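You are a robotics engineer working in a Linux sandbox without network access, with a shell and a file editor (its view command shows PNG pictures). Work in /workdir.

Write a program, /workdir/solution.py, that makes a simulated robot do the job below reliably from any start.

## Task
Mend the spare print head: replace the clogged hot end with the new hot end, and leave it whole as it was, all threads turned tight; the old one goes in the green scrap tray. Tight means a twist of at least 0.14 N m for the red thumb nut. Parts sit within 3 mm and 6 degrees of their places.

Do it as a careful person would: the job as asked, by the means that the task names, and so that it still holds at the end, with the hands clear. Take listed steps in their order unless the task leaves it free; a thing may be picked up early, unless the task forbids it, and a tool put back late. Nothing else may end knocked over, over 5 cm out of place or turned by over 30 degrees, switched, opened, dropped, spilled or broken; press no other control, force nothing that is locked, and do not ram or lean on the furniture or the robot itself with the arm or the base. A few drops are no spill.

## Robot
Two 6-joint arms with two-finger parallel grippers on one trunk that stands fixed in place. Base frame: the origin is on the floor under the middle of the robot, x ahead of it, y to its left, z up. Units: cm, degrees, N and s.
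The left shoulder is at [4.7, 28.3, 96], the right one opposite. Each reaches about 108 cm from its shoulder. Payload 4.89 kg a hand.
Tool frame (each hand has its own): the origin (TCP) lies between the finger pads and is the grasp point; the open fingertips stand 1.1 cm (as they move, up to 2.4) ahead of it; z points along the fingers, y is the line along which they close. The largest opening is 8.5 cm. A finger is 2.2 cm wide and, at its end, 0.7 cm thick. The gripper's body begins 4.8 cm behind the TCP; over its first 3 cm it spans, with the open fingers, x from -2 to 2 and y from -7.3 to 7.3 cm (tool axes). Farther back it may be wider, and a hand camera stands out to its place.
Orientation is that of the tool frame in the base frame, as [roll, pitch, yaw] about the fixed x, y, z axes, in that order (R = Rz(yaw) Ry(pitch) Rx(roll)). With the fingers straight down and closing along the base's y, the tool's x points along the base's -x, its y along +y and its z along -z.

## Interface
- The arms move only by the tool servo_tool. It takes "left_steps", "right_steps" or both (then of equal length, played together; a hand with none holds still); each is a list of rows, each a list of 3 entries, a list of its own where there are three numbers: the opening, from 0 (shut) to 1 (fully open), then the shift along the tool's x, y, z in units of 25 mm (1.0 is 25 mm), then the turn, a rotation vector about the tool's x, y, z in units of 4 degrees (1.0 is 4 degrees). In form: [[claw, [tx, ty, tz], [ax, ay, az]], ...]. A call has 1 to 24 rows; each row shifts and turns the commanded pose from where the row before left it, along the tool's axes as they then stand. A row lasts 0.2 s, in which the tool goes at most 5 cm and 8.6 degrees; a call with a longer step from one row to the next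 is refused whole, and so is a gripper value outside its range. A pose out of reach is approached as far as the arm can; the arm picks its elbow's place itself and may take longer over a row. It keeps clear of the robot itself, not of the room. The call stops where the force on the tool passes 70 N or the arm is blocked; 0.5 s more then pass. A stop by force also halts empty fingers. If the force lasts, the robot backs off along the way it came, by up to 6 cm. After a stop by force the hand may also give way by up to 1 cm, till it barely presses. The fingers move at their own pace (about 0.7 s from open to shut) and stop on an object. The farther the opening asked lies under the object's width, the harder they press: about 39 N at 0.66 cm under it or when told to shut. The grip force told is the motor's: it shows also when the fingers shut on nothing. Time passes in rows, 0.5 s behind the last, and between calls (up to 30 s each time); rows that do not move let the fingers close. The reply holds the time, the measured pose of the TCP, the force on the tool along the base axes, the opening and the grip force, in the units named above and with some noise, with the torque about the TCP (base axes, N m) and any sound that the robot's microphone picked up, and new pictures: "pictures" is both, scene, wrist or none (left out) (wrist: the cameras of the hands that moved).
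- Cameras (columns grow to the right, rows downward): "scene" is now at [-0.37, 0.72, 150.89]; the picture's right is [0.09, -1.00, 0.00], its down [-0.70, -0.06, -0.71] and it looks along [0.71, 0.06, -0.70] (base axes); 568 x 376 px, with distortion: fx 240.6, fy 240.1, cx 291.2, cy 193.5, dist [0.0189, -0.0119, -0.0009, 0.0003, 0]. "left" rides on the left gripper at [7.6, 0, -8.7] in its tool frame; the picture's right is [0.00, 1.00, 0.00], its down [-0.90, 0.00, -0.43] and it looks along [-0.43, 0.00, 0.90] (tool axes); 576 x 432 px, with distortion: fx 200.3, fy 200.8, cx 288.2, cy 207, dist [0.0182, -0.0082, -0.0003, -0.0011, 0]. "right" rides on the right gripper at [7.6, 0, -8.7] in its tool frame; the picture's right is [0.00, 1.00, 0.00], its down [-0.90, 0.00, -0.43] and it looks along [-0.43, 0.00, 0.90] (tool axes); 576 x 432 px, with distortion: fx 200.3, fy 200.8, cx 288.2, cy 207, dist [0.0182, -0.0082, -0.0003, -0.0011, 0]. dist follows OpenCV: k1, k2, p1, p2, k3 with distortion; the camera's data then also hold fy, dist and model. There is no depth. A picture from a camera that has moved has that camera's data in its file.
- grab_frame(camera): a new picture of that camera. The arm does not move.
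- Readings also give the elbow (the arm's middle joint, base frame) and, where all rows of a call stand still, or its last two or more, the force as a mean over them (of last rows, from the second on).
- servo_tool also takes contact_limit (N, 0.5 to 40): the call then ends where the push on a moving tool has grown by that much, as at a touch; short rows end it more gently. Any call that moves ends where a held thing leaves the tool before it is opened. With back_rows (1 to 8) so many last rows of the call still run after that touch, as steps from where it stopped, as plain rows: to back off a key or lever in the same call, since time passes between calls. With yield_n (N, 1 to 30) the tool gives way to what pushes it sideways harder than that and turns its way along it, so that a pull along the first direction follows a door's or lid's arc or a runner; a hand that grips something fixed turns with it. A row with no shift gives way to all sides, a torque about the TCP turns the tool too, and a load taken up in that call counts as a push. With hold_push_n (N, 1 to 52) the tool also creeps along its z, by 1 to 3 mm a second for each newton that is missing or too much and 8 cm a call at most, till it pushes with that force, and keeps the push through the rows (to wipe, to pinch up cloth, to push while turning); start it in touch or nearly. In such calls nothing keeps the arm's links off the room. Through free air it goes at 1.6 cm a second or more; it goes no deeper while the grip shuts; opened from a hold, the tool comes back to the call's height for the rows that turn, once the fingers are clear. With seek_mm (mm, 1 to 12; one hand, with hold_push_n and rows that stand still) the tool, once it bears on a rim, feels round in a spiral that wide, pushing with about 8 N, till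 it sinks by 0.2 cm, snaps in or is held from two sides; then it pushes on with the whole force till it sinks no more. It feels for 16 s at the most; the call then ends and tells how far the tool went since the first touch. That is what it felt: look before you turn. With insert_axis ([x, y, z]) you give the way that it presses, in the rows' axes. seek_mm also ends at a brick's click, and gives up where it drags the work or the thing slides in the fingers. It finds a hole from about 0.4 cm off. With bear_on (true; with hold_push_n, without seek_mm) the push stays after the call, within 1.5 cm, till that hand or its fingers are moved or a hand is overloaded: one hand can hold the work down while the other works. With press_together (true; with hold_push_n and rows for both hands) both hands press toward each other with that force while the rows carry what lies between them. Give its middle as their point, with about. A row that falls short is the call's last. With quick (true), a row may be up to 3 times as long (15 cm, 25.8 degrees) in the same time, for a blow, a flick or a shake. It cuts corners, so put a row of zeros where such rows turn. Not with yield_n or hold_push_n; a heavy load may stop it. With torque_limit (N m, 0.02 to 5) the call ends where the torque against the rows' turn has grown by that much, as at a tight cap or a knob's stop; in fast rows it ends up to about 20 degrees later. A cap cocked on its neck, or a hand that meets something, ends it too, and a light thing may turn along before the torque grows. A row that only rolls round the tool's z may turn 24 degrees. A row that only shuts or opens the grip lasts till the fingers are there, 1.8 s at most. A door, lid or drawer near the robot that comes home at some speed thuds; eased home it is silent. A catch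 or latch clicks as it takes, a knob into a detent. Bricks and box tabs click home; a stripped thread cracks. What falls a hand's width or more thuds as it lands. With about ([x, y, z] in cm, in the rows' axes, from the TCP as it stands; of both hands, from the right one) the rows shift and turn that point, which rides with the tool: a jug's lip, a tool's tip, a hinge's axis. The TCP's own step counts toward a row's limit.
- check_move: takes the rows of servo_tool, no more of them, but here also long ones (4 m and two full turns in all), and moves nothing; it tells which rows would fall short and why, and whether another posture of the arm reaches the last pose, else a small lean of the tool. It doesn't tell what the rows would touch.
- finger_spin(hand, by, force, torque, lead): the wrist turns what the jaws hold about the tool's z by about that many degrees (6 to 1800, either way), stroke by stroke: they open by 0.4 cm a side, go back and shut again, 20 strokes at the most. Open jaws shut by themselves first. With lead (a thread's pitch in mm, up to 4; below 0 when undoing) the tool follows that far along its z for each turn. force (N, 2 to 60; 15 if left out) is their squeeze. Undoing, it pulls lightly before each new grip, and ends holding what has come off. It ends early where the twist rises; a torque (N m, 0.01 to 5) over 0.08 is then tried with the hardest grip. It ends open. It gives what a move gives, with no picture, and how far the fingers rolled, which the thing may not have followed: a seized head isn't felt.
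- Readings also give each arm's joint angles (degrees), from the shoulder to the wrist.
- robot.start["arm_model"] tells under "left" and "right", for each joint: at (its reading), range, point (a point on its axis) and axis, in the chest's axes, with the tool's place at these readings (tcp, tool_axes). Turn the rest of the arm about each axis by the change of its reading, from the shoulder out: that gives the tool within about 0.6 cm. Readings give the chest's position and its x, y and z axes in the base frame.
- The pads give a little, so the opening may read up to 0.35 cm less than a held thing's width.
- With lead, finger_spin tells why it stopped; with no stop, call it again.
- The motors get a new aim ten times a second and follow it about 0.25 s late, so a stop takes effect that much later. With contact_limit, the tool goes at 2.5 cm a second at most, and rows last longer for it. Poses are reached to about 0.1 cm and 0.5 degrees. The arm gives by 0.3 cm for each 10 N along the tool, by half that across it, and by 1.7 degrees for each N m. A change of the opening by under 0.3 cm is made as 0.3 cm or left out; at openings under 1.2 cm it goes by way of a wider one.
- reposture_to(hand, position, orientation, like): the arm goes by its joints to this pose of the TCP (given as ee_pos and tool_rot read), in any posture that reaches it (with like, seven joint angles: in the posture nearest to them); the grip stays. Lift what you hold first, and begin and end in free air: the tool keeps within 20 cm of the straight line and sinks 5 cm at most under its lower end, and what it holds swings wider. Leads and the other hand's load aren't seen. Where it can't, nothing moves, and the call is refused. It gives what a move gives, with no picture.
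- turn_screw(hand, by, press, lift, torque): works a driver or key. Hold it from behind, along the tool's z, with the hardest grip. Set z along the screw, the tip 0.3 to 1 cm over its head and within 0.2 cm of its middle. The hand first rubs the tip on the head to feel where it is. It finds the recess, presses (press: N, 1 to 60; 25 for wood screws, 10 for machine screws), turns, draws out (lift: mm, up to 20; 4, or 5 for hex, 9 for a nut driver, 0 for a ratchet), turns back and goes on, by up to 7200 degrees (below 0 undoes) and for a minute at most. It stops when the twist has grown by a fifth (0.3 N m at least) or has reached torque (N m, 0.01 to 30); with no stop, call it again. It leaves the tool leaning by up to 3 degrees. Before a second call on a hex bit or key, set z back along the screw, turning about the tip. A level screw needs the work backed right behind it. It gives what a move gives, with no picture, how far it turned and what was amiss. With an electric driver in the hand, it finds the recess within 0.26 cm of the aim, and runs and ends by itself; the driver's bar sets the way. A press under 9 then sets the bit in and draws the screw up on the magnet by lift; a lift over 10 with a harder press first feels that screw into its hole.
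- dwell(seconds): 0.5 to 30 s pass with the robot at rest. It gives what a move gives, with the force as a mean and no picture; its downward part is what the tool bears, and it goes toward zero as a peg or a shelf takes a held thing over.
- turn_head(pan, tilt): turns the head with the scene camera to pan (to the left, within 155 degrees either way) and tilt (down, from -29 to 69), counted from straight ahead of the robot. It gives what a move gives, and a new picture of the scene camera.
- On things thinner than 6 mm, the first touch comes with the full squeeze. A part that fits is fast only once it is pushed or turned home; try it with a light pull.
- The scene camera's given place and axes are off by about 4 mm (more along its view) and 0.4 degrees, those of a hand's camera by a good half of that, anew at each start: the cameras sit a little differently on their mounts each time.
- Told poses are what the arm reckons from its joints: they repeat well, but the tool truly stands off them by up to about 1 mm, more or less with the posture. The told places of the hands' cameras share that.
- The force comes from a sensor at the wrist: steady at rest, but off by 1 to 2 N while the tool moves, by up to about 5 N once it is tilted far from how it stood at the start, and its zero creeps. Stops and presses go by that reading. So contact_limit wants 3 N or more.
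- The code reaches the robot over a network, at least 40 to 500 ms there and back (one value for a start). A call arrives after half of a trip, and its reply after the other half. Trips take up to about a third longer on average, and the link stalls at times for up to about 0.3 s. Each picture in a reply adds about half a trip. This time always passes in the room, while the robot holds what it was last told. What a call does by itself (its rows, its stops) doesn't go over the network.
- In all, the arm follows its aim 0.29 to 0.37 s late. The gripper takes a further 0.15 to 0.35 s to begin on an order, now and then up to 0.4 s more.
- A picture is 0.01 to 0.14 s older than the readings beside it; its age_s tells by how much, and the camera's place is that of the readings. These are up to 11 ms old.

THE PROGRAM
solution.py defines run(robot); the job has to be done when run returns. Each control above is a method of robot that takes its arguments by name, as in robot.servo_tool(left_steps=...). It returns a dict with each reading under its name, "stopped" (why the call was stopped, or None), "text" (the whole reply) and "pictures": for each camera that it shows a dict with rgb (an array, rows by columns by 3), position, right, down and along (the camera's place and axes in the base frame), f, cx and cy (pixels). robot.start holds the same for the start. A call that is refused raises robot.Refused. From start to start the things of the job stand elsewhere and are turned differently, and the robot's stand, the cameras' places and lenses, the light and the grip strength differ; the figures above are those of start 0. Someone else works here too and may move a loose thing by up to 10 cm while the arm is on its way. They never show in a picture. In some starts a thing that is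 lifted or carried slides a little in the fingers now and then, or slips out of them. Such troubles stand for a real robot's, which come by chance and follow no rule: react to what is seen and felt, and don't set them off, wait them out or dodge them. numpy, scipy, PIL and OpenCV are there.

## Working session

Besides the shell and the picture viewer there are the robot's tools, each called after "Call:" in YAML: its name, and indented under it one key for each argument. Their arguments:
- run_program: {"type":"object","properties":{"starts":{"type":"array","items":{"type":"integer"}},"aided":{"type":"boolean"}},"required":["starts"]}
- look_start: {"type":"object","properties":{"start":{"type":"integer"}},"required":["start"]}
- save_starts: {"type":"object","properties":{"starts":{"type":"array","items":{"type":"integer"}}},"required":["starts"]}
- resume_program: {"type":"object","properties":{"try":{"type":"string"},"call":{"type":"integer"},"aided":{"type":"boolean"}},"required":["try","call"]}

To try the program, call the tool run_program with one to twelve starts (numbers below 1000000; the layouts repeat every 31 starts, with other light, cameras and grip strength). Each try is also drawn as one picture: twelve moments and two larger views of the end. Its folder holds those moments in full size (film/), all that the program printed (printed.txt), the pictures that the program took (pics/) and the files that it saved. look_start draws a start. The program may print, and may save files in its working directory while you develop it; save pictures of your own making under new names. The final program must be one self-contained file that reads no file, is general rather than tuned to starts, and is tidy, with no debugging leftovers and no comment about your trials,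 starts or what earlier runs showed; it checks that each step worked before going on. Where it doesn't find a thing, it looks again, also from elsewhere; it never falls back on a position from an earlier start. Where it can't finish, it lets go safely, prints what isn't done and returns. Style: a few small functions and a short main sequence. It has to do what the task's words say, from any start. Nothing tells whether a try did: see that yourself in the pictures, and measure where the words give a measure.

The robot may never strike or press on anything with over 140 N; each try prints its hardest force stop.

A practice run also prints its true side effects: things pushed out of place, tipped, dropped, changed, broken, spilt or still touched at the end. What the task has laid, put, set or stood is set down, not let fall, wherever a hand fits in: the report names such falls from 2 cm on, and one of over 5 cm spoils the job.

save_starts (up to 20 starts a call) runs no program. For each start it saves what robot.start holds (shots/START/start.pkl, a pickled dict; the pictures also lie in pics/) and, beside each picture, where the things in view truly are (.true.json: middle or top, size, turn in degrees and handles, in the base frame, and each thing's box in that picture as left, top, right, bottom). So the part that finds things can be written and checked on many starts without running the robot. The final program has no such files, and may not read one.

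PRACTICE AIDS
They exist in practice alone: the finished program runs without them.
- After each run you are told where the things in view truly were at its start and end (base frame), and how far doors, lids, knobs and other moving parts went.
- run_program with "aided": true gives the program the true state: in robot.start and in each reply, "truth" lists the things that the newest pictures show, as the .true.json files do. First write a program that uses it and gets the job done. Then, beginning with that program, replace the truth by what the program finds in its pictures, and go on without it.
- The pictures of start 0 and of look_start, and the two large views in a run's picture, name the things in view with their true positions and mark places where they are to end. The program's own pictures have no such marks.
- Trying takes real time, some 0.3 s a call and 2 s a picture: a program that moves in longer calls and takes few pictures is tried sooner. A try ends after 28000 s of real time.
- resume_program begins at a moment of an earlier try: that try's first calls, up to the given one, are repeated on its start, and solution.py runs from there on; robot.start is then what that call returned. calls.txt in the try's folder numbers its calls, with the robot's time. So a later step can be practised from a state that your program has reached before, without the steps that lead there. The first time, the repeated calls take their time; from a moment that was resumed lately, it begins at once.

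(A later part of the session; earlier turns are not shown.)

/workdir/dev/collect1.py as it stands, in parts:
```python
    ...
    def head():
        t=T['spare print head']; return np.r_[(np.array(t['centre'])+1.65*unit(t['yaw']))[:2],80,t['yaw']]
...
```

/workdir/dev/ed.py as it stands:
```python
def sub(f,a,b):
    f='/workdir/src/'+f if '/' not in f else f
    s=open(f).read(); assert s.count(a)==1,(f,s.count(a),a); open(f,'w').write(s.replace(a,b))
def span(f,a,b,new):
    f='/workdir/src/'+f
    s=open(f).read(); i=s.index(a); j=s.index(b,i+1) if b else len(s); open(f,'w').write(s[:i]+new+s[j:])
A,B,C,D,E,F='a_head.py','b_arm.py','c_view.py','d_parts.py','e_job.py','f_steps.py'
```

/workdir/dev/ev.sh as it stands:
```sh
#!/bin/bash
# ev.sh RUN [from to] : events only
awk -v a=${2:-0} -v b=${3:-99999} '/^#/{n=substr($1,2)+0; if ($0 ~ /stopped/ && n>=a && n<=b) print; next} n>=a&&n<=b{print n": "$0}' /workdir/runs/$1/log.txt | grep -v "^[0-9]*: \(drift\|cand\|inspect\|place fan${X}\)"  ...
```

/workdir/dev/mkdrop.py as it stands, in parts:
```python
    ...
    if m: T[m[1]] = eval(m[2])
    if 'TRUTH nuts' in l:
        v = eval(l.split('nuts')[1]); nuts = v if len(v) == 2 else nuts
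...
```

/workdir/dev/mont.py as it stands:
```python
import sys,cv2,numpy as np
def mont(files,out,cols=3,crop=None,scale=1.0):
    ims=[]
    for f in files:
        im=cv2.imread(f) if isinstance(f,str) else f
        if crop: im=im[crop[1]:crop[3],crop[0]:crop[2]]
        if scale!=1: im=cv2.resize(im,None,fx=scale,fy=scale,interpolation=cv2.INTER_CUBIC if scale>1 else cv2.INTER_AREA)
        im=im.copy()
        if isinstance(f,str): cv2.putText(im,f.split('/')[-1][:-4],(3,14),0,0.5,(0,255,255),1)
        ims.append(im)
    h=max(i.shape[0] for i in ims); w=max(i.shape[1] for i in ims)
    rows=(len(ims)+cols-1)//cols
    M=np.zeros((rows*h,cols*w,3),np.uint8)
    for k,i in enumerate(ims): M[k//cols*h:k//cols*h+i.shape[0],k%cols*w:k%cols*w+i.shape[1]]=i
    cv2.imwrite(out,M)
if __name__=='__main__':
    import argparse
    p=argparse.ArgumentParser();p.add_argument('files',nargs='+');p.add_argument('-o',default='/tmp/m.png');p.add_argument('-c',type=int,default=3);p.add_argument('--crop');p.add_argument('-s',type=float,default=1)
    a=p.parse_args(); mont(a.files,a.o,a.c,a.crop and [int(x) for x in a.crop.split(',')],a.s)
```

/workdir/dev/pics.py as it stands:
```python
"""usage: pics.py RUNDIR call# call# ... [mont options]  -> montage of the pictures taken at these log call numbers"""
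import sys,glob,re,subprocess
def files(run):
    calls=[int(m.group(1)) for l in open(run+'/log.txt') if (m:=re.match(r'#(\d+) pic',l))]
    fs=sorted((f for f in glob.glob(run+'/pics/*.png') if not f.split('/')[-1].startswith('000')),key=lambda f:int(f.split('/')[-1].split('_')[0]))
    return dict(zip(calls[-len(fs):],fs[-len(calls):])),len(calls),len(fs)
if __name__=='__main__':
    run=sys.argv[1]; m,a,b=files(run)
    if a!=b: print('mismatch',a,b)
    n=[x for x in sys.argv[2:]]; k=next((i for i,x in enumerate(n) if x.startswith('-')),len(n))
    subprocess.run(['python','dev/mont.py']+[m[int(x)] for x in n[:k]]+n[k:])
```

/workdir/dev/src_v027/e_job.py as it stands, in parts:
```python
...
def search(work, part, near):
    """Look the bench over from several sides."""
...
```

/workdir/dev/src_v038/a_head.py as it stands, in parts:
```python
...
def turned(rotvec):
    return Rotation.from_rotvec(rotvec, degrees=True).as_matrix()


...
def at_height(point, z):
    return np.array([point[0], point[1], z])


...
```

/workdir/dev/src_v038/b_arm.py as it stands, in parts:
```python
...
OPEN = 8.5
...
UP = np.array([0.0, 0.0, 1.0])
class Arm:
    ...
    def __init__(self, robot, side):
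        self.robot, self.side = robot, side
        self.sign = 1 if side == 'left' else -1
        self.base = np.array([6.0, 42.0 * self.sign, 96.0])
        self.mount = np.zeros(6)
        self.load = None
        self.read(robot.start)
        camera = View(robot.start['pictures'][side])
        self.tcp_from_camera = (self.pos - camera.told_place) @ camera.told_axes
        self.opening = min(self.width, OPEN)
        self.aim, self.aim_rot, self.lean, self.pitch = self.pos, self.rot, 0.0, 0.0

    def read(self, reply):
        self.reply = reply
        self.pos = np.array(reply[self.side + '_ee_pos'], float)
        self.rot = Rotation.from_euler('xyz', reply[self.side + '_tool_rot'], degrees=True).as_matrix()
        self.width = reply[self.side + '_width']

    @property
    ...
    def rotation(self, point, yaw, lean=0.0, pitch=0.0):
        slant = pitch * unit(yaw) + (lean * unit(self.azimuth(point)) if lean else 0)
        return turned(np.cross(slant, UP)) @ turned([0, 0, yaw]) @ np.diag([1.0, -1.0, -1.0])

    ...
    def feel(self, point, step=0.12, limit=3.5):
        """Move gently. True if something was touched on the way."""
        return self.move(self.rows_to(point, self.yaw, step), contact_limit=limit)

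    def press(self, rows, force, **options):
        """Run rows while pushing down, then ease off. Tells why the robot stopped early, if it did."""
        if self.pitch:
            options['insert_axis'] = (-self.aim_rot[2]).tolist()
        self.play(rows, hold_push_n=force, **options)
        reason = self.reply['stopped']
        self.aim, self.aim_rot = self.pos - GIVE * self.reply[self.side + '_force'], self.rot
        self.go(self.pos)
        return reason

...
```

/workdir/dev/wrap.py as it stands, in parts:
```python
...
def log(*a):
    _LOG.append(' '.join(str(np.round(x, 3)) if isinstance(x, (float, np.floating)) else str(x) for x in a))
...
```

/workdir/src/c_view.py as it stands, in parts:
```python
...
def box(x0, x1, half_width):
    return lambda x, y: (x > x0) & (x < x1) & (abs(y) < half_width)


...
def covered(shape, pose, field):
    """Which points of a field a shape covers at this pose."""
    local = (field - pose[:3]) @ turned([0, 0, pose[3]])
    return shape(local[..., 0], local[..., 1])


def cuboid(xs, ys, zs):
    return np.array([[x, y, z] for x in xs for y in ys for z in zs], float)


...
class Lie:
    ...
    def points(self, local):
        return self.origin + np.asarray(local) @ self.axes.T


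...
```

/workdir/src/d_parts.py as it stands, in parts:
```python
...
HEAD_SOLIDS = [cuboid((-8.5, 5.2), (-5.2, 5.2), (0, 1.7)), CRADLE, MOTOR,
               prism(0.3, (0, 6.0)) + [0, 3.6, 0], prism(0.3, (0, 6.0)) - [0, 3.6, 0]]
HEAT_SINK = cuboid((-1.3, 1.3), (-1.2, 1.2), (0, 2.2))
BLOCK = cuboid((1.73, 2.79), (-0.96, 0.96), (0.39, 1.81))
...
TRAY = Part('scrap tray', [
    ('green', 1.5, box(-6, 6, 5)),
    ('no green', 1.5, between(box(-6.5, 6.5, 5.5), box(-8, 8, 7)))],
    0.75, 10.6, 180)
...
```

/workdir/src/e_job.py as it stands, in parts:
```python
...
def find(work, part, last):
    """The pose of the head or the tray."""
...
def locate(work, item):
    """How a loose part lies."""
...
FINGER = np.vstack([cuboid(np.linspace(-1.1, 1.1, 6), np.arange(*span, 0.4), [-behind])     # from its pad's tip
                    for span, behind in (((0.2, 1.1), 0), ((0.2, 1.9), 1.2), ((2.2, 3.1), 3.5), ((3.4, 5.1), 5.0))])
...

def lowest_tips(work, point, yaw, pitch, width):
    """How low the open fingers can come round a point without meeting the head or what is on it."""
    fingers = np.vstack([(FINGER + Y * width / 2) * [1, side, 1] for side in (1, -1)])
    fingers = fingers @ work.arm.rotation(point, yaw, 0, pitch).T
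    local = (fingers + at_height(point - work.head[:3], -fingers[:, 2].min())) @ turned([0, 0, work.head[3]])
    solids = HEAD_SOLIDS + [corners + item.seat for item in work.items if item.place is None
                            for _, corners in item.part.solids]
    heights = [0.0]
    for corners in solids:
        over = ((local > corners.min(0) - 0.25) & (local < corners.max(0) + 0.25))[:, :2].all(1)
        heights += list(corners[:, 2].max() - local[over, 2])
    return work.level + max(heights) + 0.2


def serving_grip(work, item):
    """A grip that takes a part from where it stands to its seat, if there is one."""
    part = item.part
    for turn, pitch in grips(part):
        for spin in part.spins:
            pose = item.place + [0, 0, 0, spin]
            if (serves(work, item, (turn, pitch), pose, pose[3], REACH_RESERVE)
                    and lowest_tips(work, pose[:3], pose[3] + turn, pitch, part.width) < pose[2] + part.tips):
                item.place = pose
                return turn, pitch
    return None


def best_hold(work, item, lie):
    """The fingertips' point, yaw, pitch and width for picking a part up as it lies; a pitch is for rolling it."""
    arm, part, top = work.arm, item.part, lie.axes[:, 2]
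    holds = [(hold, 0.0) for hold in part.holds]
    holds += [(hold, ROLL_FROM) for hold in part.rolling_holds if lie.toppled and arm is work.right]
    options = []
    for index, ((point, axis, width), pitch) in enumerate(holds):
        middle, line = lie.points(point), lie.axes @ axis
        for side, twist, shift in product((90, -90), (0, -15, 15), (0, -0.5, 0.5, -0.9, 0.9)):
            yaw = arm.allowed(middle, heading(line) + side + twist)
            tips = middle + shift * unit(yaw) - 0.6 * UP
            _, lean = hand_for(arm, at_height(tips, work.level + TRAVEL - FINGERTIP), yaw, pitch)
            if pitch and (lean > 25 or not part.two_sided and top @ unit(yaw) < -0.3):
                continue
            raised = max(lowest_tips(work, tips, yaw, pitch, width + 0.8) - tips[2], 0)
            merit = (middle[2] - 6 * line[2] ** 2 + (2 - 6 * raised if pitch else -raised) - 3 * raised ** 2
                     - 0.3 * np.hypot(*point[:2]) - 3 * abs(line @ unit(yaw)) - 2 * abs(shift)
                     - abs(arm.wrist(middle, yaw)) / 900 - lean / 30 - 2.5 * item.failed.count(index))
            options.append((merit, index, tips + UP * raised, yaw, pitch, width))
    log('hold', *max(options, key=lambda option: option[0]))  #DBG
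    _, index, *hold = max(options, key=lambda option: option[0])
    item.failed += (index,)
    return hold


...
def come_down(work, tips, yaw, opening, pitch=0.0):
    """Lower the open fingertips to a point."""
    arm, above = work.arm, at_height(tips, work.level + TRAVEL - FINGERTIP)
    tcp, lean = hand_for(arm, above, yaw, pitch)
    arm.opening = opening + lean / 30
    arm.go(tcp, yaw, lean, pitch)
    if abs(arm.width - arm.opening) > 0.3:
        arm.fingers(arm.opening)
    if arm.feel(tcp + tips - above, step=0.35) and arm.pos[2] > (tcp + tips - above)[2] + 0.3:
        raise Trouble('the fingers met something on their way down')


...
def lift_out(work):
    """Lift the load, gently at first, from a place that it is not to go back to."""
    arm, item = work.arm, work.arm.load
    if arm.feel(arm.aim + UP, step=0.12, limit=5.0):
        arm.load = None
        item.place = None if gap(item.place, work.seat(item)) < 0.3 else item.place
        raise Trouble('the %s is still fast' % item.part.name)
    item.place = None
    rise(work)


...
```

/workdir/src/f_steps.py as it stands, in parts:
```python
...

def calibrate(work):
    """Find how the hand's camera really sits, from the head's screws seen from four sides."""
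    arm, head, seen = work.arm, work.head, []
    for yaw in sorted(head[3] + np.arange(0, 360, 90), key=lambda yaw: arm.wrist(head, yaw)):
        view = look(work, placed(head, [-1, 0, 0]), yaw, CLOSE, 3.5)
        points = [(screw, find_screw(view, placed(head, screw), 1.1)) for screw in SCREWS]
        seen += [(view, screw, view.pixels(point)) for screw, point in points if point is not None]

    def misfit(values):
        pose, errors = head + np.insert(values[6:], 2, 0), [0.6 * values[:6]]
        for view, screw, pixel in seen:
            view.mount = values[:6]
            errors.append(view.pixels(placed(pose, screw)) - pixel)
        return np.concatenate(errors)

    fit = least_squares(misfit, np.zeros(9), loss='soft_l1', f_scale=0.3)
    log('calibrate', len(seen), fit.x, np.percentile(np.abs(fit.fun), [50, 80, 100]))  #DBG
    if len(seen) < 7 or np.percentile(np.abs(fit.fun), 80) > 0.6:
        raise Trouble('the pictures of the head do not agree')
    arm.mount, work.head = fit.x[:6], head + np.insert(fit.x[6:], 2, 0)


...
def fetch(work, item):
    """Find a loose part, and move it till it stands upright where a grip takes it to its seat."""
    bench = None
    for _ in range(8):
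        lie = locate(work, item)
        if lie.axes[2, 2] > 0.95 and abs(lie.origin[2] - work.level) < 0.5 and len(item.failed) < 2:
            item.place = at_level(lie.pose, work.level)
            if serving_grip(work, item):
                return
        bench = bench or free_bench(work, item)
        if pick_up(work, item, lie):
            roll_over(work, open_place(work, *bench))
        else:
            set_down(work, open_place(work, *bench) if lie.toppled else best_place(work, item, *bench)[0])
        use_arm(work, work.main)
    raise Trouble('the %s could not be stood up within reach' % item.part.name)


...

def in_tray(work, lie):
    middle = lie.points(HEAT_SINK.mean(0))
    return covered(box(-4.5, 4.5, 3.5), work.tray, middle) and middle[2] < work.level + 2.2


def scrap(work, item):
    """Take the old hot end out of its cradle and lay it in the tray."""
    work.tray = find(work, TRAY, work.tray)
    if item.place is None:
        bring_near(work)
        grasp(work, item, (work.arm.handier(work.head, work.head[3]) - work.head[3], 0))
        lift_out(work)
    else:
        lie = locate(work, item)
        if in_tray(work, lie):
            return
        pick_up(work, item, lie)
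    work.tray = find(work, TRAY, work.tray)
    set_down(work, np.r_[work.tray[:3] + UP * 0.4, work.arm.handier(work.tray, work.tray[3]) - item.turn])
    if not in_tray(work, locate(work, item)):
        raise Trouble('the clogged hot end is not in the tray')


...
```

View /tmp/m.png

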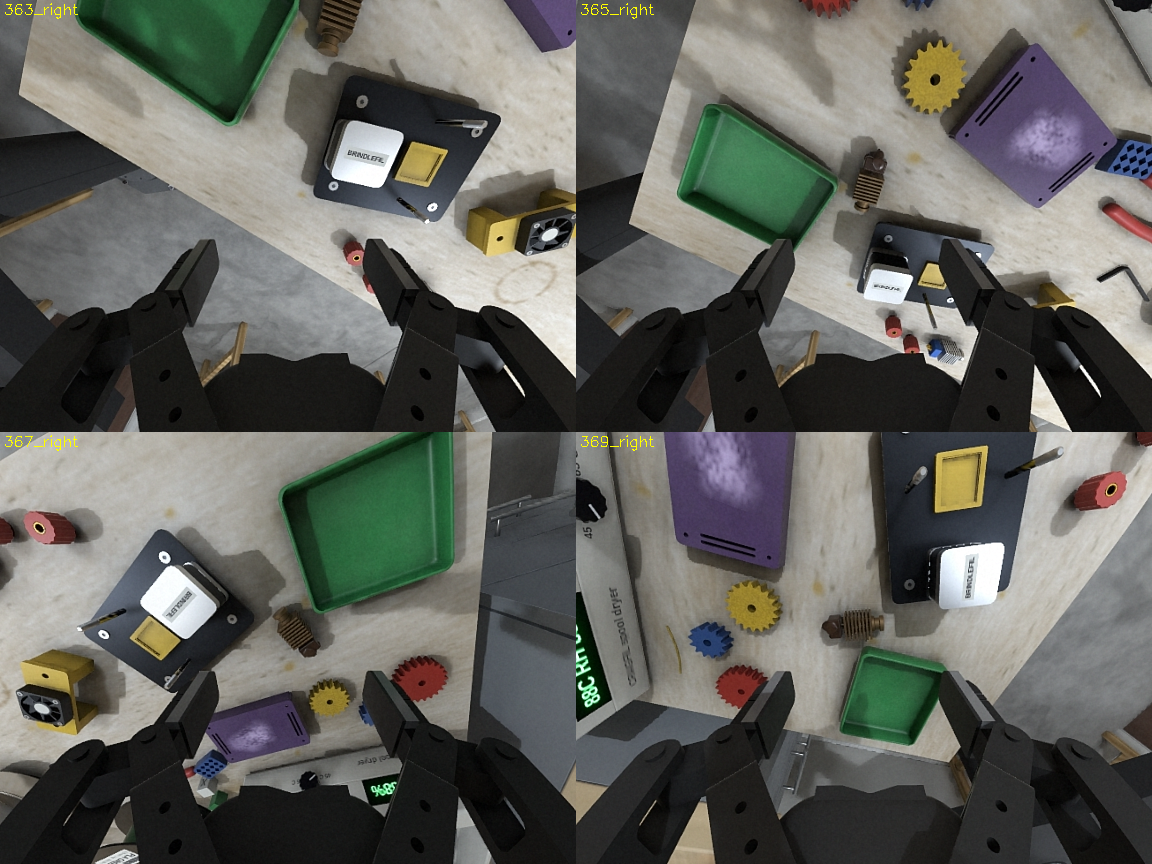

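```bash
cd /workdir && python - <<'E'
exec(open('dev/ed.py').read())
span(E,"def lowest_tips(","def serving_grip",'''def lowest_tips(work, item, point, yaw, pitch, width):
    """How low the open fingers can come round a part without meeting the head, the tray or another part."""
    fingers = np.vstack([(FINGER + Y * width / 2) * [1, side, 1] for side in (1, -1)])
    fingers = fingers @ work.arm.rotation(point, yaw, 0, pitch).T
    fingers += at_height(point, -fingers[:, 2].min())
    things = [(work.head, HEAD_SOLIDS), (work.tray, TRAY_WALLS)] + [
        (work.pose(other), [corners for _, corners in other.part.solids]) for other in work.items if other is not item]
    heights = [work.level]
    for pose, solids in things:
        local = (fingers - pose[:3]) @ turned([0, 0, pose[3]])
        for corners in solids:
            over = ((local > corners.min(0) - 0.25) & (local < corners.max(0) + 0.25))[:, :2].all(1)
            heights += list(corners[:, 2].max() - local[over, 2])
    return max(heights) + 0.2


''')
sub(E,"lowest_tips(work, pose[:3],","lowest_tips(work, item, pose[:3],")
sub(E,"lowest_tips(work, tips,","lowest_tips(work, item, tips,")
sub(D,"HEAT_SINK = cuboid","""TRAY_WALLS = ([cuboid((5.6 * side, 6 * side), (-5, 5), (0, 2.2)) for side in (1, -1)]
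              + [cuboid((-6, 6), (4.6 * side, 5 * side), (0, 2.2)) for side in (1, -1)])
HEAT_SINK = cuboid""")
sub(F,"""    calibrate(work)


def fetch""","""    calibrate(work)
    work.tray = find(work, TRAY, work.tray)


def in_tray(work, lie, part):
    middle = lie.points(UP * part.height / 2)
    return covered(box(-4.7, 4.7, 3.7), work.tray, middle) and middle[2] < work.level + 1.1 + part.height / 2


def fetch""")
sub(F,"""        if lie.axes[2, 2] > 0.95 and abs(lie.origin[2] - work.level) < 0.5 and len(item.failed) < 2:
""","""        upright = lie.axes[2, 2] > 0.95 and abs(lie.origin[2] - work.level) < 0.5
        if upright and not in_tray(work, lie, item.part) and len(item.failed) < 2:
""")
span(F,"def in_tray(work, lie):","def scrap(","")
sub(F,"""    work.tray = find(work, TRAY, work.tray)
    if item.place is None:""","""    work.tray = find(work, TRAY, work.tray)
    if item.place is None:""")
sub(F,"if in_tray(work, lie):","if in_tray(work, lie, item.part):")
sub(F,"in_tray(work, locate(work, item)):","in_tray(work, locate(work, item), item.part):")
E
python dev/mkdrop.py 038_start24 "[(0,'fetch'),(0,'drop'),(1,'drop'),(0,'drop'),(1,'drop'),(0,'drop'),(1,'drop')]" "STATE['places'].update({0:(74.5,-2.2,80,0),1:(93.6,-20,80,0)})" | cut -c1-20
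```

```text
call 157 STATE = {'s
PLAN = [(0,'fetch'),
STATE['places'].upda
```

Call:
resume_program:
  try: "runs/042_start24"
  call: 363
  aided: true

```text
start 24: the program ran to its end; ended at 905 s after 128 calls; force stops 0; side effects: ph nut0 is still touched; picture: runs/044_start24/film.png
truly, at the start (base frame, cm): spare print head middle [76.5, -0.8, 83.0], turned -23.0 degrees; new hot end middle [79.9, -18.0, 81.1], turned 151.0 degrees; fan shroud middle [78.1, -1.5, 83.6], turned -23.0 degrees; red thumb nut middle [76.7, -4.8, 85.7], turned -23.0 degrees; red thumb nut middle [79.5, 1.9, 85.7], turned -23.0 degrees; clogged hot end middle [78.6, -1.7, 83.0], turned -23.0 degrees; green scrap tray top [61.5, 11.3, 80.4], turned -45.0 degrees; cross screwdriver middle [62.9, 46.0, 92.5], turned 39.0 degrees; green scrap tray middle [61.5, 11.3, 81.1], turned -45.0 degrees; red spare gear middle [70.7, 26.2, 80.7], turned -5.0 degrees; blue spare gear middle [77.1, 24.7, 80.7], turned -25.0 degrees; yellow spare gear middle [77.8, 18.4, 80.7], turned -45.0 degrees; yellow filament offcut middle [77.9, 29.9, 80.1], turned -37.0 degrees
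truly, at the end (base frame, cm): spare print head middle [76.9, -0.4, 83.0], turned -22.0 degrees; new hot end middle [79.9, -18.0, 81.1], turned 151.0 degrees; fan shroud middle [78.5, -1.0, 83.6], turned -22.0 degrees; red thumb nut middle [74.9, -1.5, 85.1], turned -19.0 degrees; red thumb nut middle [93.6, -20.0, 81.1], turned -128.0 degrees; clogged hot end middle [78.9, -1.3, 83.0], turned -22.0 degrees; green scrap tray top [61.5, 11.3, 80.4], turned -45.0 degrees; printed case lid middle [85.9, 12.4, 80.8], turned -41.0 degrees; green scrap tray middle [61.5, 11.3, 81.1], turned -45.0 degrees; yellow spare gear middle [77.8, 18.4, 80.7], turned -45.0 degrees; half printed block middle [96.5, 9.5, 80.6], turned -17.0 degrees; dryer start button middle [93.9, 17.6, 84.5], slid to -0.0 (shut 0.0, open 0.2); dryer heat dial middle [88.8, 21.7, 84.2], turned to 0.0 degrees (shut 0.0, open 240.0); blue spare gear middle [77.1, 24.7, 80.7], turned -25.0 degrees; red spare gear middle [70.7, 26.2, 80.7], turned -5.0 degrees; white calibration cube middle [101.1, 10.6, 81.0], turned -37.0 degrees
truly, parts that move: dryer start button slides from 0 (shut) to 2 (open) mm: -0 at the start, -0 to -0 on the way, -0 at the end; dryer heat dial turns from 0 (shut) to 240 (open) degrees: 0 at the start, 0 to 0 on the way, 0 at the end
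fetch: the fingers did not shut on the thumb nut
fetch: the fingers did not shut on the thumb nut
fetch: the thumb nut is still fast
fetch: the fingers did not shut on the thumb nut
fetch False 85
fetch: the fingers did not shut on the thumb nut
fetch: the thumb nut is still fast
FAILED first fetch thumb nut
calls 128 time 905.0 cpu 14
```

```bash
cd /workdir && W=190 dev/ev.sh 044_start24 | grep -v "T fan\|T clog\|STEP" | sed 's/TRUTH nuts//; s/, ((93.6.*//' | cut -c1-150 | head -60; grep "^#\(2[0-3]\|4[0-3]\|6[0-4]\) " runs/044_start24/log.txt | cut -c1-150; python dev/pics.py runs/044_start24 6 8 10 -c 3
```

```text
: TRUTH given True [{'name': 'spare print head', 'centre': [76.5, -0.7, 83.0], 'size': [13.7, 10.4,
: TRUTH spare print head ((76.5, -0.7, 83.0), -21.0, 0)
: TRUTH new hot end ((79.9, -18.0, 81.1), 151.0, 0)
: TRUTH green scrap tray ((61.5, 11.3, 81.1), -45.0, 0)
:  [((74.5, -2.2, 85.2), -17.0, 96)
10: fit thumb nut [0.87] [74.67 -1.94 85.23] up [-0.41 -0.91 -0.13] [254.09 56.99 264.68 56.3 ]
18: hold 84.085 8 [74.13 -3.2 84.72] 247.503 -22.0 2.2
#20 t737.4 r n10 cl3.5} [73.81, -4.09, 87.64] [180.0, 21.9, -112.6] j6 -51.6 w 3.56 F [0.0, -0.3, 0.6] Mz -0.01 STOP
20:  [((74.5, -2.2, 85.0), -22.0, 93)
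21: T spare print head ((76.6, -0.8, 83.0), -21.0, 0)
21:  [((74.6, -2.1, 84.9), -22.0, 96)
21: TROUBLE the fingers did not shut on the thumb nut
22:  [((74.6, -2.1, 84.9), -23.0, 96)
31: fit thumb nut [0.86] [74.8 -1.82 84.97] up [-0.47 -0.87 -0.13] [267.97 62.42 276.43 63.71]
39: hold 81.404 7 [74.11 -3. 84.72] 238.592 -22.0 2.2
42: T spare print head ((76.8, -0.6, 83.0), -21.0, 0)
42:  [((74.8, -1.9, 85.0), -21.0, 114)
42: TROUBLE the fingers did not shut on the thumb nut
43:  [((74.8, -1.9, 85.0), -20.0, 114)
52: fit thumb nut [0.86] [74.91 -1.64 85.07] up [-0.41 -0.77 -0.49] [287.72 57.91 298.3 78.96]
60: hold 79.445 6 [74.36 -1.65 85.12] 166.712 0.0 2.2
63: T spare print head ((76.8, -0.5, 83.0), -21.0, 0)
63:  [((74.8, -1.7, 84.9), -18.0, 111)
#64 t805.0 r n9 cl5.0} [74.29, -1.66, 87.81] [-179.9, -0.2, 166.9] j6 34.0 w 2.48 F [-1.2, -1.5, -2.7] Mz -0.02 STOP
64: T spare print head ((76.7, -0.4, 83.1), -22.0, 1)
64:  [((74.7, -1.6, 85.1), -17.0, 111)
64: TROUBLE the thumb nut is still fast
65: T spare print head ((76.7, -0.5, 83.0), -22.0, 0)
65:  [((74.7, -1.6, 85.0), -17.0, 108)
74: fit thumb nut [0.85] [74.87 -1.42 84.98] up [-0.48 -0.84 -0.25] [271.3 68.26 281.14 67.81]
82: hold 79.564 9 [74.14 -2.55 84.9 ] 235.698 -22.0 2.2
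#85 t837.8 r n1 [73.67, -3.45, 88.0] [-179.9, 21.9, -124.2] j6 -38.3 w 0.0 F [0.2, -0.9, 1.8] Mz -0.01 STOP
85: T spare print head ((76.8, -0.4, 83.0), -21.0, 0)
85:  [((74.9, -1.6, 85.1), -22.0, 107)
85: TROUBLE the fingers did not shut on the thumb nut
86:  [((74.9, -1.6, 85.1), -21.0, 107)
87:  [((74.9, -1.6, 85.1), -21.0, 106)
95: fit thumb nut [0.86] [75.06 -1.41 85.15] up [-0.47 -0.84 -0.27] [256.53 56.28 274.41 55.27]
103: hold 79.156 10 [74.25 -2.49 84.96] 229.341 -22.0 2.2
106: T spare print head ((76.9, -0.4, 83.0), -21.0, 0)
106:  [((75.0, -1.5, 85.0), -20.0, 111)
106: TROUBLE the fingers did not shut on the thumb nut
107:  [((75.0, -1.5, 85.0), -20.0, 112)
116: fit thumb nut [0.86] [75.14 -1.31 85.12] up [-0.42 -0.77 -0.49] [291. 60.28 301.27 75.03]
124: hold 78.499 1 [74.94 -1.67 85.12] 368.67 0.0 2.2
127:  [((75.0, -1.5, 85.0), -19.0, 111)
#128 t905.0 r n9 cl5.0} [74.93, -1.65, 87.58] [-179.7, 0.0, 8.6] j6 -168.0 w 2.71 F [-1.6, -1.3, -0.1] Mz 0.0 STOP
128: T spare print head ((76.9, -0.4, 83.0), -22.0, 0)
128:  [((74.9, -1.5, 85.1), -19.0, 111)
128: TROUBLE the thumb nut is still fast
#20 t737.4 r n10 {'contact_limit': 3.5} [73.81, -4.09, 87.64] [180.0, 21.9, -112.6] j6 -51.6 w 3.56 F [0.0, -0.3, 0.6] Mz -0.01 stopped in row 10 (rig
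#21 t739.0 r n1  [73.71, -4.05, 88.03] [179.8, 22.0, -112.5] j6 -51.7 w 0.0 F [-4.7, -1.4, 7.3] Mz 0.03  aim [ 0.1  -0.04 -0.39]
#22 t740.8 r n1  [73.7, -4.06, 87.94] [179.9, 21.9, -112.6] j6 -51.6 w 1.29 F [0.0, -0.5, 0.1] Mz -0.02  aim [ 0.11 -0.03 -0.3 ]
#23 t742.1 r n2  [73.81, -4.07, 90.27] [179.9, 21.9, -112.6] j6 -51.6 w 1.29 F [0.6, -0.5, 0.0] Mz 0.0  aim [ 0.   -0.02 -0.05]
#40 t766.4 r n10  [73.58, -3.76, 90.78] [-179.8, 22.3, -121.3] j6 -41.7 w 3.63 F [0.0, -0.3, 0.2] Mz -0.01  aim [ 0.06 -0.01 -0.02]
#41 t769.2 r n10 {'contact_limit': 3.5} [73.63, -3.72, 87.31] [179.7, 21.9, -121.4] j6 -41.7 w 3.63 F [0.3, 0.2, 0.6] Mz -0.02  aim [ 0.01 -0.05  0.04
#42 t770.9 r n1  [73.57, -3.8, 87.74] [179.8, 22.2, -121.3] j6 -41.8 w 0.0 F [-3.3, -2.4, 8.1] Mz 0.01  aim [ 0.06  0.05 -0.41]
#43 t772.7 r n1  [73.57, -3.82, 87.75] [179.8, 22.2, -121.3] j6 -41.8 w 1.29 F [0.0, -0.1, 0.3] Mz -0.02  aim [ 0.06  0.07 -0.42]
#60 pic right
#61 t798.6 r n13  [74.33, -1.66, 90.61] [180.0, -0.2, 166.9] j6 33.9 w 3.6 F [-0.7, 0.8, 0.4] Mz 0.0  aim [ 0.03  0.01 -0.09]
#62 t801.3 r n9 {'contact_limit': 3.5} [74.32, -1.66, 87.5] [180.0, -0.2, 166.9] j6 33.9 w 3.6 F [-0.3, 0.3, 0.4] Mz -0.01  aim [0.04 0.01 0.01]
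#63 t802.9 r n1  [74.38, -1.78, 87.63] [-179.8, -0.1, 166.8] j6 34.0 w 2.48 F [-0.7, -3.1, 2.3] Mz -0.01  aim [-0.04  0.12 -0.12]
#64 t805.0 r n9 {'contact_limit': 5.0} [74.29, -1.66, 87.81] [-179.9, -0.2, 166.9] j6 34.0 w 2.48 F [-1.2, -1.5, -2.7] Mz -0.02 stopped in row 7 (righ
```

View /tmp/m.png

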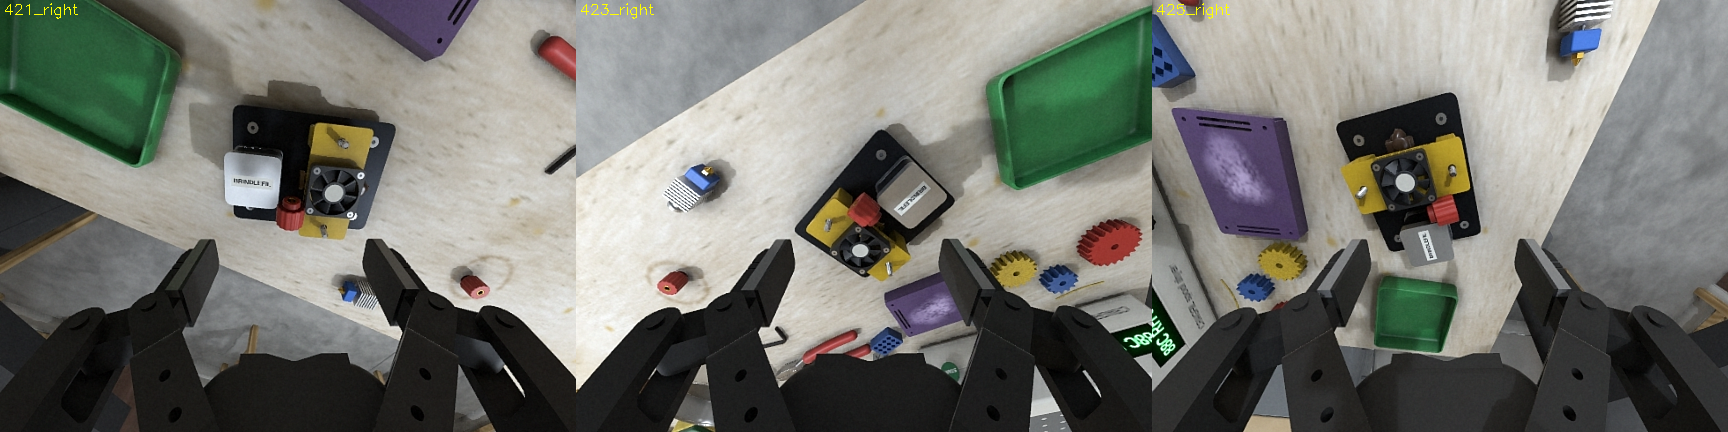

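```bash
cd /workdir && python - <<'E'
import re,glob,numpy as np
out=[]
for f in sorted(glob.glob('runs/0[34][0-9]_*/log.txt')):
    L=[l for l in open(f) if l.startswith('#') and ' F [' in l]
    F=[float(re.search(r' F \[(.*?)\]',l)[1].split(',')[2]) for l in L]
    for i,l in enumerate(L):
        if "'contact_limit': 5.0" in l:
            j=i-3 if 'contact_limit' not in L[i-3] else i-4
            out.append((F[i]-F[j],F[i-1]-F[j],F[i+1]-F[j] if i+1<len(F) else 0,f[5:17],l.split()[0]))
a=np.array([o[:3] for o in out]); print(len(a)); print(np.percentile(a,[0,1,5,50,95,99,100],axis=0).round(1))
out.sort(); print([(round(o[0],1),o[3],o[4]) for o in out[:8]])
E
```

```text
246
[[-3.1 -0.9 -1.8]
 [-1.5 -0.7 -1.5]
 [-1.2 -0.3 -1.3]
 [-0.6  0.4 -0.6]
 [ 0.1  2.3  0.1]
 [ 0.5  3.7  0.6]
 [ 0.8  4.3  1.1]]
[(-3.1, '044_start24/', '#64'), (-1.6, '039_start30/', '#93'), (-1.5, '038_start25/', '#241'), (-1.5, '038_start4/l', '#225'), (-1.4, '038_start27/', '#87'), (-1.4, '036_start0/l', '#396'), (-1.4, '037_start19/', '#175'), (-1.4, '038_start30/', '#223')]
```

```bash
cd /workdir && python - <<'E'
exec(open('dev/ed.py').read())
sub(B,"""        self.width = reply[self.side + '_width']
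""","""        self.width, self.force = reply[self.side + '_width'], np.array(reply[self.side + '_force'])
""")
sub(B,"GIVE * self.reply[self.side + '_force']","GIVE * self.force")
sub(B,"""        self.opening = min(self.width, OPEN)
""","""        self.opening, self.idle_force = min(self.width, OPEN), self.force
""")
sub(E,"""        arm.fingers(arm.opening)
    if arm.feel(tcp + tips""","""        arm.fingers(arm.opening)
    arm.idle_force = arm.force
    if arm.feel(tcp + tips""")
sub(E,"""    arm, item = work.arm, work.arm.load
    if arm.feel(arm.aim + UP, step=0.12, limit=5.0):
        arm.load = None
""","""    arm, item, start = work.arm, work.arm.load, work.arm.pos
    if arm.feel(start + UP, step=0.12, limit=9.0) or arm.force[2] < arm.idle_force[2] - 2.5:
        arm.feel(start, limit=9.0)
        arm.load = None
""")
sub(E,"if pitch and (lean > 25 or not","if pitch and (shift > 0 or lean > 25 or not")
E
python dev/mkdrop.py 038_start24 "[(0,'fetch'),(0,'drop'),(1,'drop'),(0,'drop'),(1,'drop'),(0,'drop'),(1,'drop')]" "STATE['places'].update({0:(74.5,-2.2,80,0),1:(93.6,-20,80,0)})" | cut -c1-20
```

```text
call 157 STATE = {'s
PLAN = [(0,'fetch'),
STATE['places'].upda
```

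Call:
resume_program:
  try: "runs/042_start24"
  call: 363
  aided: true

```text
start 24: the program ran to its end; ended at 1130 s after 256 calls; force stops 0; side effects: none; picture: runs/045_start24/film.png
truly, at the start (base frame, cm): spare print head middle [76.5, -0.8, 83.0], turned -23.0 degrees; new hot end middle [79.9, -18.0, 81.1], turned 151.0 degrees; fan shroud middle [78.1, -1.5, 83.6], turned -23.0 degrees; red thumb nut middle [76.7, -4.8, 85.7], turned -23.0 degrees; red thumb nut middle [79.5, 1.9, 85.7], turned -23.0 degrees; clogged hot end middle [78.6, -1.7, 83.0], turned -23.0 degrees; green scrap tray top [61.5, 11.3, 80.4], turned -45.0 degrees; cross screwdriver middle [62.9, 46.0, 92.5], turned 39.0 degrees; green scrap tray middle [61.5, 11.3, 81.1], turned -45.0 degrees; red spare gear middle [70.7, 26.2, 80.7], turned -5.0 degrees; blue spare gear middle [77.1, 24.7, 80.7], turned -25.0 degrees; yellow spare gear middle [77.8, 18.4, 80.7], turned -45.0 degrees; yellow filament offcut middle [77.9, 29.9, 80.1], turned -37.0 degrees
truly, at the end (base frame, cm): spare print head middle [76.4, -0.7, 83.0], turned -21.0 degrees; new hot end middle [79.9, -18.0, 81.1], turned 151.0 degrees; fan shroud middle [78.1, -1.3, 83.6], turned -21.0 degrees; red thumb nut middle [95.4, -12.8, 81.1], turned 39.0 degrees; red thumb nut middle [76.2, 4.0, 82.7], turned -125.0 degrees; clogged hot end middle [78.5, -1.5, 83.0], turned -21.0 degrees; green scrap tray top [61.5, 11.3, 80.4], turned -45.0 degrees; printed case lid middle [85.9, 12.4, 80.8], turned -41.0 degrees; yellow spare gear middle [77.8, 18.4, 80.7], turned -45.0 degrees; green scrap tray middle [61.5, 11.3, 81.1], turned -45.0 degrees; blue spare gear middle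 [77.1, 24.7, 80.7], turned -25.0 degrees; dryer heat dial middle [88.8, 21.7, 84.2], turned to 0.0 degrees (shut 0.0, open 240.0); half printed block middle [96.5, 9.5, 80.6], turned -17.0 degrees; dryer start button middle [93.9, 17.6, 84.5], slid to -0.0 (shut 0.0, open 0.2); red spare gear middle [70.7, 26.2, 80.7], turned -5.0 degrees; pliers middle [103.9, 0.4, 80.8], turned -37.0 degrees
truly, parts that move: dryer heat dial turns from 0 (shut) to 240 (open) degrees: 0 at the start, 0 to 0 on the way, 0 at the end; dryer start button slides from 0 (shut) to 2 (open) mm: -0 at the start, -0 to -0 on the way, -0 at the end
fetch: the fingers did not shut on the thumb nut
fetch True 77
thumb nut drop True calls 92 138 place [ 95.53 -12.76  79.92 -51.17]
fetch: the fingers did not shut on the thumb nut
fetch: the fingers did not shut on the thumb nut
fetch: the fingers did not shut on the thumb nut
fetch: the fingers did not shut on the thumb nut
fetch: the fingers did not shut on the thumb nut
thumb nut drop False calls 153 256 place [75.23  4.68 83.04 33.75]
calls 256 time 1130.0 cpu 26
```

```bash
cd /workdir && W=190 dev/ev.sh 045_start24 0 60| grep -v "T fan\|T clog\|STEP" | sed 's/TRUTH nuts//; s/, ((93.6.*//' | cut -c1-150 | sed -n 5,24p; echo; W=190 dev/ev.sh 045_start24 150 | grep -v "T fan\|T clog\|STEP" | sed 's/TRUTH nuts//; s/((95.4.*0), //' | cut -c1-150 | head -40; python dev/pics.py runs/045_start24 157 159 161 -c 3
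```

```text
:  [((74.5, -2.2, 85.2), -17.0, 96)
10: fit thumb nut [0.87] [74.66 -1.95 85.21] up [-0.38 -0.91 -0.15] [260.83 57.98 273.03 59.02]
18: hold 83.31 12 [74.49 -2.37 84.96] 231.715 -22.0 2.2
21: T spare print head ((76.6, -0.7, 83.0), -21.0, 0)
21:  [((74.6, -2.0, 84.9), -22.0, 110)
21: TROUBLE the fingers did not shut on the thumb nut
22:  [((74.6, -2.0, 85.0), -21.0, 110)
31: fit thumb nut [0.86] [74.73 -1.74 85.03] up [-0.44 -0.78 -0.45] [284.51 63.12 292.39 73.99]
39: hold 79.521 6 [74.17 -1.74 85.12] 165.488 0.0 2.2
42:  [((74.6, -1.9, 84.9), -21.0, 97)
43: T spare print head ((76.4, -0.7, 83.0), -21.0, 0)
43:  [((74.5, -2.0, 85.9), -17.0, 95)
44:  [((74.5, -2.0, 88.5), -17.0, 95)
44: open place [91.33 -1.27 79.92] 92.143 48.396 -3.968
45:  [((91.4, -1.3, 88.6), -179.0, 88)
46:  [((91.5, -1.3, 82.2), -179.0, 88)
#47 t788.5 r n17 cl3.5} [91.36, -1.59, 83.91] [-173.1, -7.4, 4.8] j6 -169.0 w 2.28 F [-0.4, 0.2, 1.2] Mz -0.01 STOP
47:  [((91.5, -1.3, 81.1), -179.0, 88)
47: lower True -0.091
48:  [((91.2, -1.2, 81.1), -178.0, 90)

150:  [((93.6, -20.0, 88.4), -128.0, 0)]
151:  [((78.7, -0.6, 88.6), 55.0, 29)]
152:  [((76.2, 4.0, 82.7), -125.0, 90)]
153: THROWN thumb nut drop
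161: fit thumb nut [0.84] [75.94 4.14 82.78] up [ 0.83 -0.51 -0.24] [265.19 79.12 283.83 81.13]
169: hold 63.782 3 [76.04 4.76 83.92] 288.717 0.0 2.2
172: TROUBLE the fingers did not shut on the thumb nut
182: fit thumb nut [0.84] [75.98 4.17 82.84] up [ 0.81 -0.54 -0.2 ] [248.74 87.93 274.74 88.68]
190: hold 64.509 2 [76.08 4.77 83.92] 288.064 0.0 2.2
193: TROUBLE the fingers did not shut on the thumb nut
203: fit thumb nut [0.82] [75.99 4.18 82.84] up [ 0.8 -0.55 -0.26] [262.75 108.65 288.28 104.73]
211: hold 64.935 0 [76.06 4.78 83.92] 289.256 0.0 2.2
214: TROUBLE the fingers did not shut on the thumb nut
224: fit thumb nut [0.83] [75.99 4.16 82.82] up [ 0.81 -0.55 -0.22] [268.37 105.32 293.85 104.91]
232: hold 61.349 2 [76.14 4.77 83.92] 284.184 0.0 2.2
235: TROUBLE the fingers did not shut on the thumb nut
245: fit thumb nut [0.82] [75.98 4.17 82.83] up [ 0.81 -0.55 -0.22] [257.34 107.73 286.93 105.77]
253: hold 62.101 0 [76.07 4.77 83.92] 288.747 0.0 2.2
256: TROUBLE the fingers did not shut on the thumb nut
```

View /tmp/m.png

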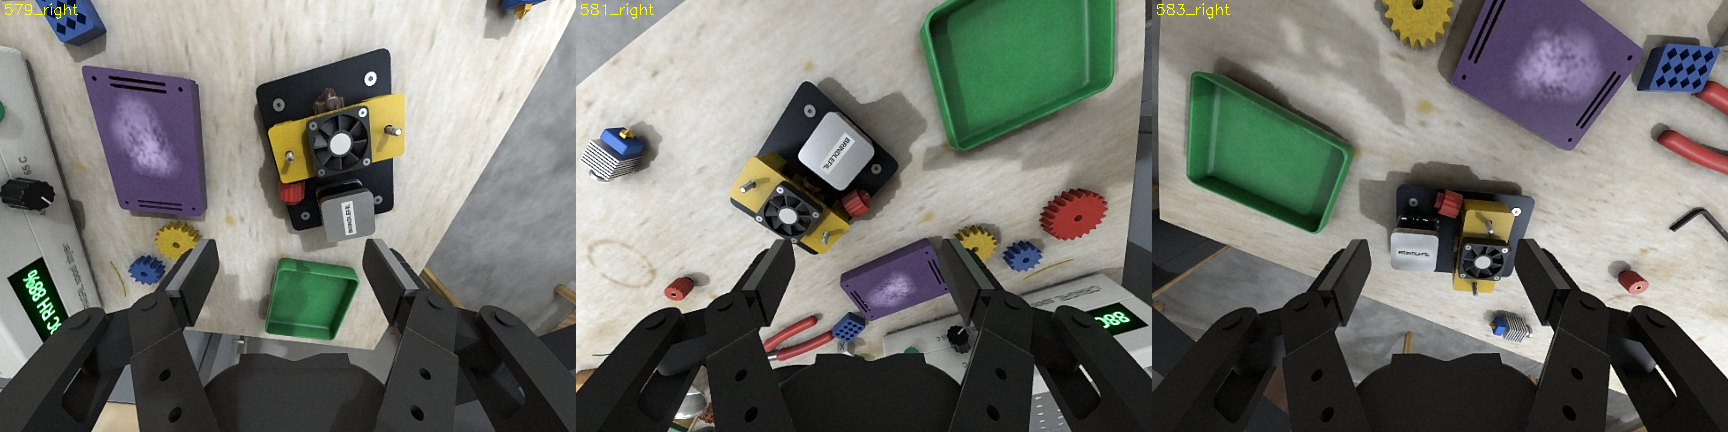

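```bash
cd /workdir && python - <<'E'
import re,glob,numpy as np
seen=set()
for f in sorted(glob.glob('runs/0[123][0-9]_*/log.txt')):
    L=open(f).read().split('\n'); head=None; step=''
    if any(l.startswith('THROWN') for l in L): continue
    for i,l in enumerate(L):
        if l.startswith('inspect print head ['): head=[float(v) for v in l.split('[')[1].split(']')[0].split()]
        if l.startswith('STEP'): step=l[5:]
        if l.startswith('TROUBLE') and 'slipped' in l and head:
            part=l[12:].split(' slipped')[0]
            k=max(j for j in range(i) if L[j].startswith('#')); k0=max(j for j in range(k) if L[j].startswith('#') and ' F ' in L[j])
            P=lambda s: np.array(eval(re.search(r'\[[^\]]*\]',s[s.index(' n'):].split('}')[-1])[0]))
            loc=lambda p: (lambda z:(round(z.real,1),round(z.imag,1)))(complex(p[0]-head[0],p[1]-head[1])*np.exp(-1j*np.radians(head[3])))
            t=[x for x in L[k:i+6] if 'TRUTH' in x and (('nuts' in x) if 'nut' in part else part in x)]
            w=''
            if t:
                v=eval(t[-1].split('nuts')[1]) if 'nut' in part else [eval(t[-1].split('->')[-1])]
                w=[(loc(a[0]),round(a[0][2]-80,1),a[2]) for a in v]
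            try: print(f[5:16],step[:8],part[-7:],L[k].split()[3],re.findall(r'row \d+',L[k])[:1],loc(P(L[k0])),round(P(L[k0])[2]-80),'->',loc(P(L[k])),round(P(L[k])[2]-80),str(w).replace('np.float64',''))
            except Exception as e: print(f,e)
E
```

```text
023_start9/ take_off  shroud n15 ['row 8'] (np.float64(-8.4), np.float64(-11.1)) 13 -> (np.float64(-8.3), np.float64(-11.1)) 10 [(((-6.7), (-9.5)), 2.0, 0)]
023_start9/ put_on n hot end n4 ['row 4'] (np.float64(2.5), np.float64(-11.5)) 3 -> (np.float64(2.4), np.float64(-11.6)) 10 [(((4.4), (-7.3)), 1.7, 19)]
024_start41 put_on n hot end n4 ['row 4'] (np.float64(-13.5), np.float64(-6.3)) 3 -> (np.float64(-13.5), np.float64(-6.3)) 11 [(((-14.0), (-10.9)), 1.1, 0)]
024_start43 withdraw  shroud n4 ['row 4'] (np.float64(10.6), np.float64(-6.8)) 5 -> (np.float64(10.6), np.float64(-6.8)) 13 [(((10.5), (-5.8)), 2.0, 0)]
027_start37 take_off  shroud n4 ['row 4'] (np.float64(13.3), np.float64(-10.9)) 6 -> (np.float64(13.3), np.float64(-10.8)) 12 [(((13.3), (-11.5)), 2.0, 0)]
027_start37 put_on f  shroud n20 ['row 17'] (np.float64(0.1), np.float64(-0.1)) 13 -> (np.float64(7.5), np.float64(-6.4)) 13 [(((5.4), (-2.0)), 4.0, 32)]
027_start41 put_on n hot end n6 ['row 6'] (np.float64(13.3), np.float64(1.8)) 11 -> (np.float64(-0.5), np.float64(-0.1)) 11 [(((3.2), (-1.2)), 3.1, 100)]
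027_start43 put_on f  shroud n14 ['row 14'] (np.float64(-0.0), np.float64(0.0)) 13 -> (np.float64(11.4), np.float64(-6.6)) 13 [(((24.8), (-8.5)), 2.0, 180)]
037_start14 put_on n hot end n4 ['row 4'] (np.float64(15.3), np.float64(12.5)) 3 -> (np.float64(15.3), np.float64(12.5)) 10 [(((18.4), (9.9)), 1.2, 90)]
037_start41 take_off  shroud n18 ['row 17'] (np.float64(0.0), np.float64(-0.1)) 13 -> (np.float64(8.7), np.float64(-3.4)) 13 [(((3.8), (-7.5)), 2.0, 0)]
038_start16 put_on n hot end n14 ['row 9'] (np.float64(-0.1), np.float64(-0.1)) 10 -> (np.float64(-0.1), np.float64(-0.3)) 10 [(((-0.9), (2.0)), 3.2, 17)]
038_start16 put_on f  shroud n4 ['row 4'] (np.float64(6.4), np.float64(-12.3)) 5 -> (np.float64(6.4), np.float64(-12.3)) 13 [(((6.5), (-13.5)), 2.0, 0)]
038_start25 fetch ne hot end n6 ['row 6'] (np.float64(-2.7), np.float64(-13.6)) 11 -> (np.float64(6.1), np.float64(-11.0)) 10 [(((7.7), (-4.0)), 1.2, 90)]
038_start26 put_on t umb nut n16 ['row 10'] (np.float64(10.3), np.float64(10.7)) 10 -> (np.float64(8.3), np.float64(7.9)) 10 [(((10.6), (7.6)), 1.1, 90), (((-0.1), (3.6)), 5.7, 0)]
038_start26 put_on t umb nut n20 ['row 6'] (np.float64(10.9), np.float64(6.3)) 10 -> (np.float64(13.4), np.float64(6.4)) 10 [(((13.1), (1.4)), 1.1, 90), (((-0.1), (3.6)), 5.7, 0)]
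038_start27 fetch ne hot end n2 ['row 2'] (np.float64(-2.3), np.float64(-9.8)) 10 -> (np.float64(-2.3), np.float64(-9.5)) 10 [(((-1.5), (-9.9)), 1.1, 0)]
038_start27 put_on t umb nut n11 ['row 4'] (np.float64(9.5), np.float64(0.5)) 10 -> (np.float64(6.7), np.float64(-0.7)) 10 [(((8.7), (-0.0)), 1.1, 0), (((0.1), (3.7)), 5.7, 0)]
038_start30 take_off  shroud n9 ['row 9'] (np.float64(-0.0), np.float64(-0.1)) 13 -> (np.float64(-0.8), np.float64(-10.2)) 13 [(((3.9), (-10.2)), 2.2, 175)]
```

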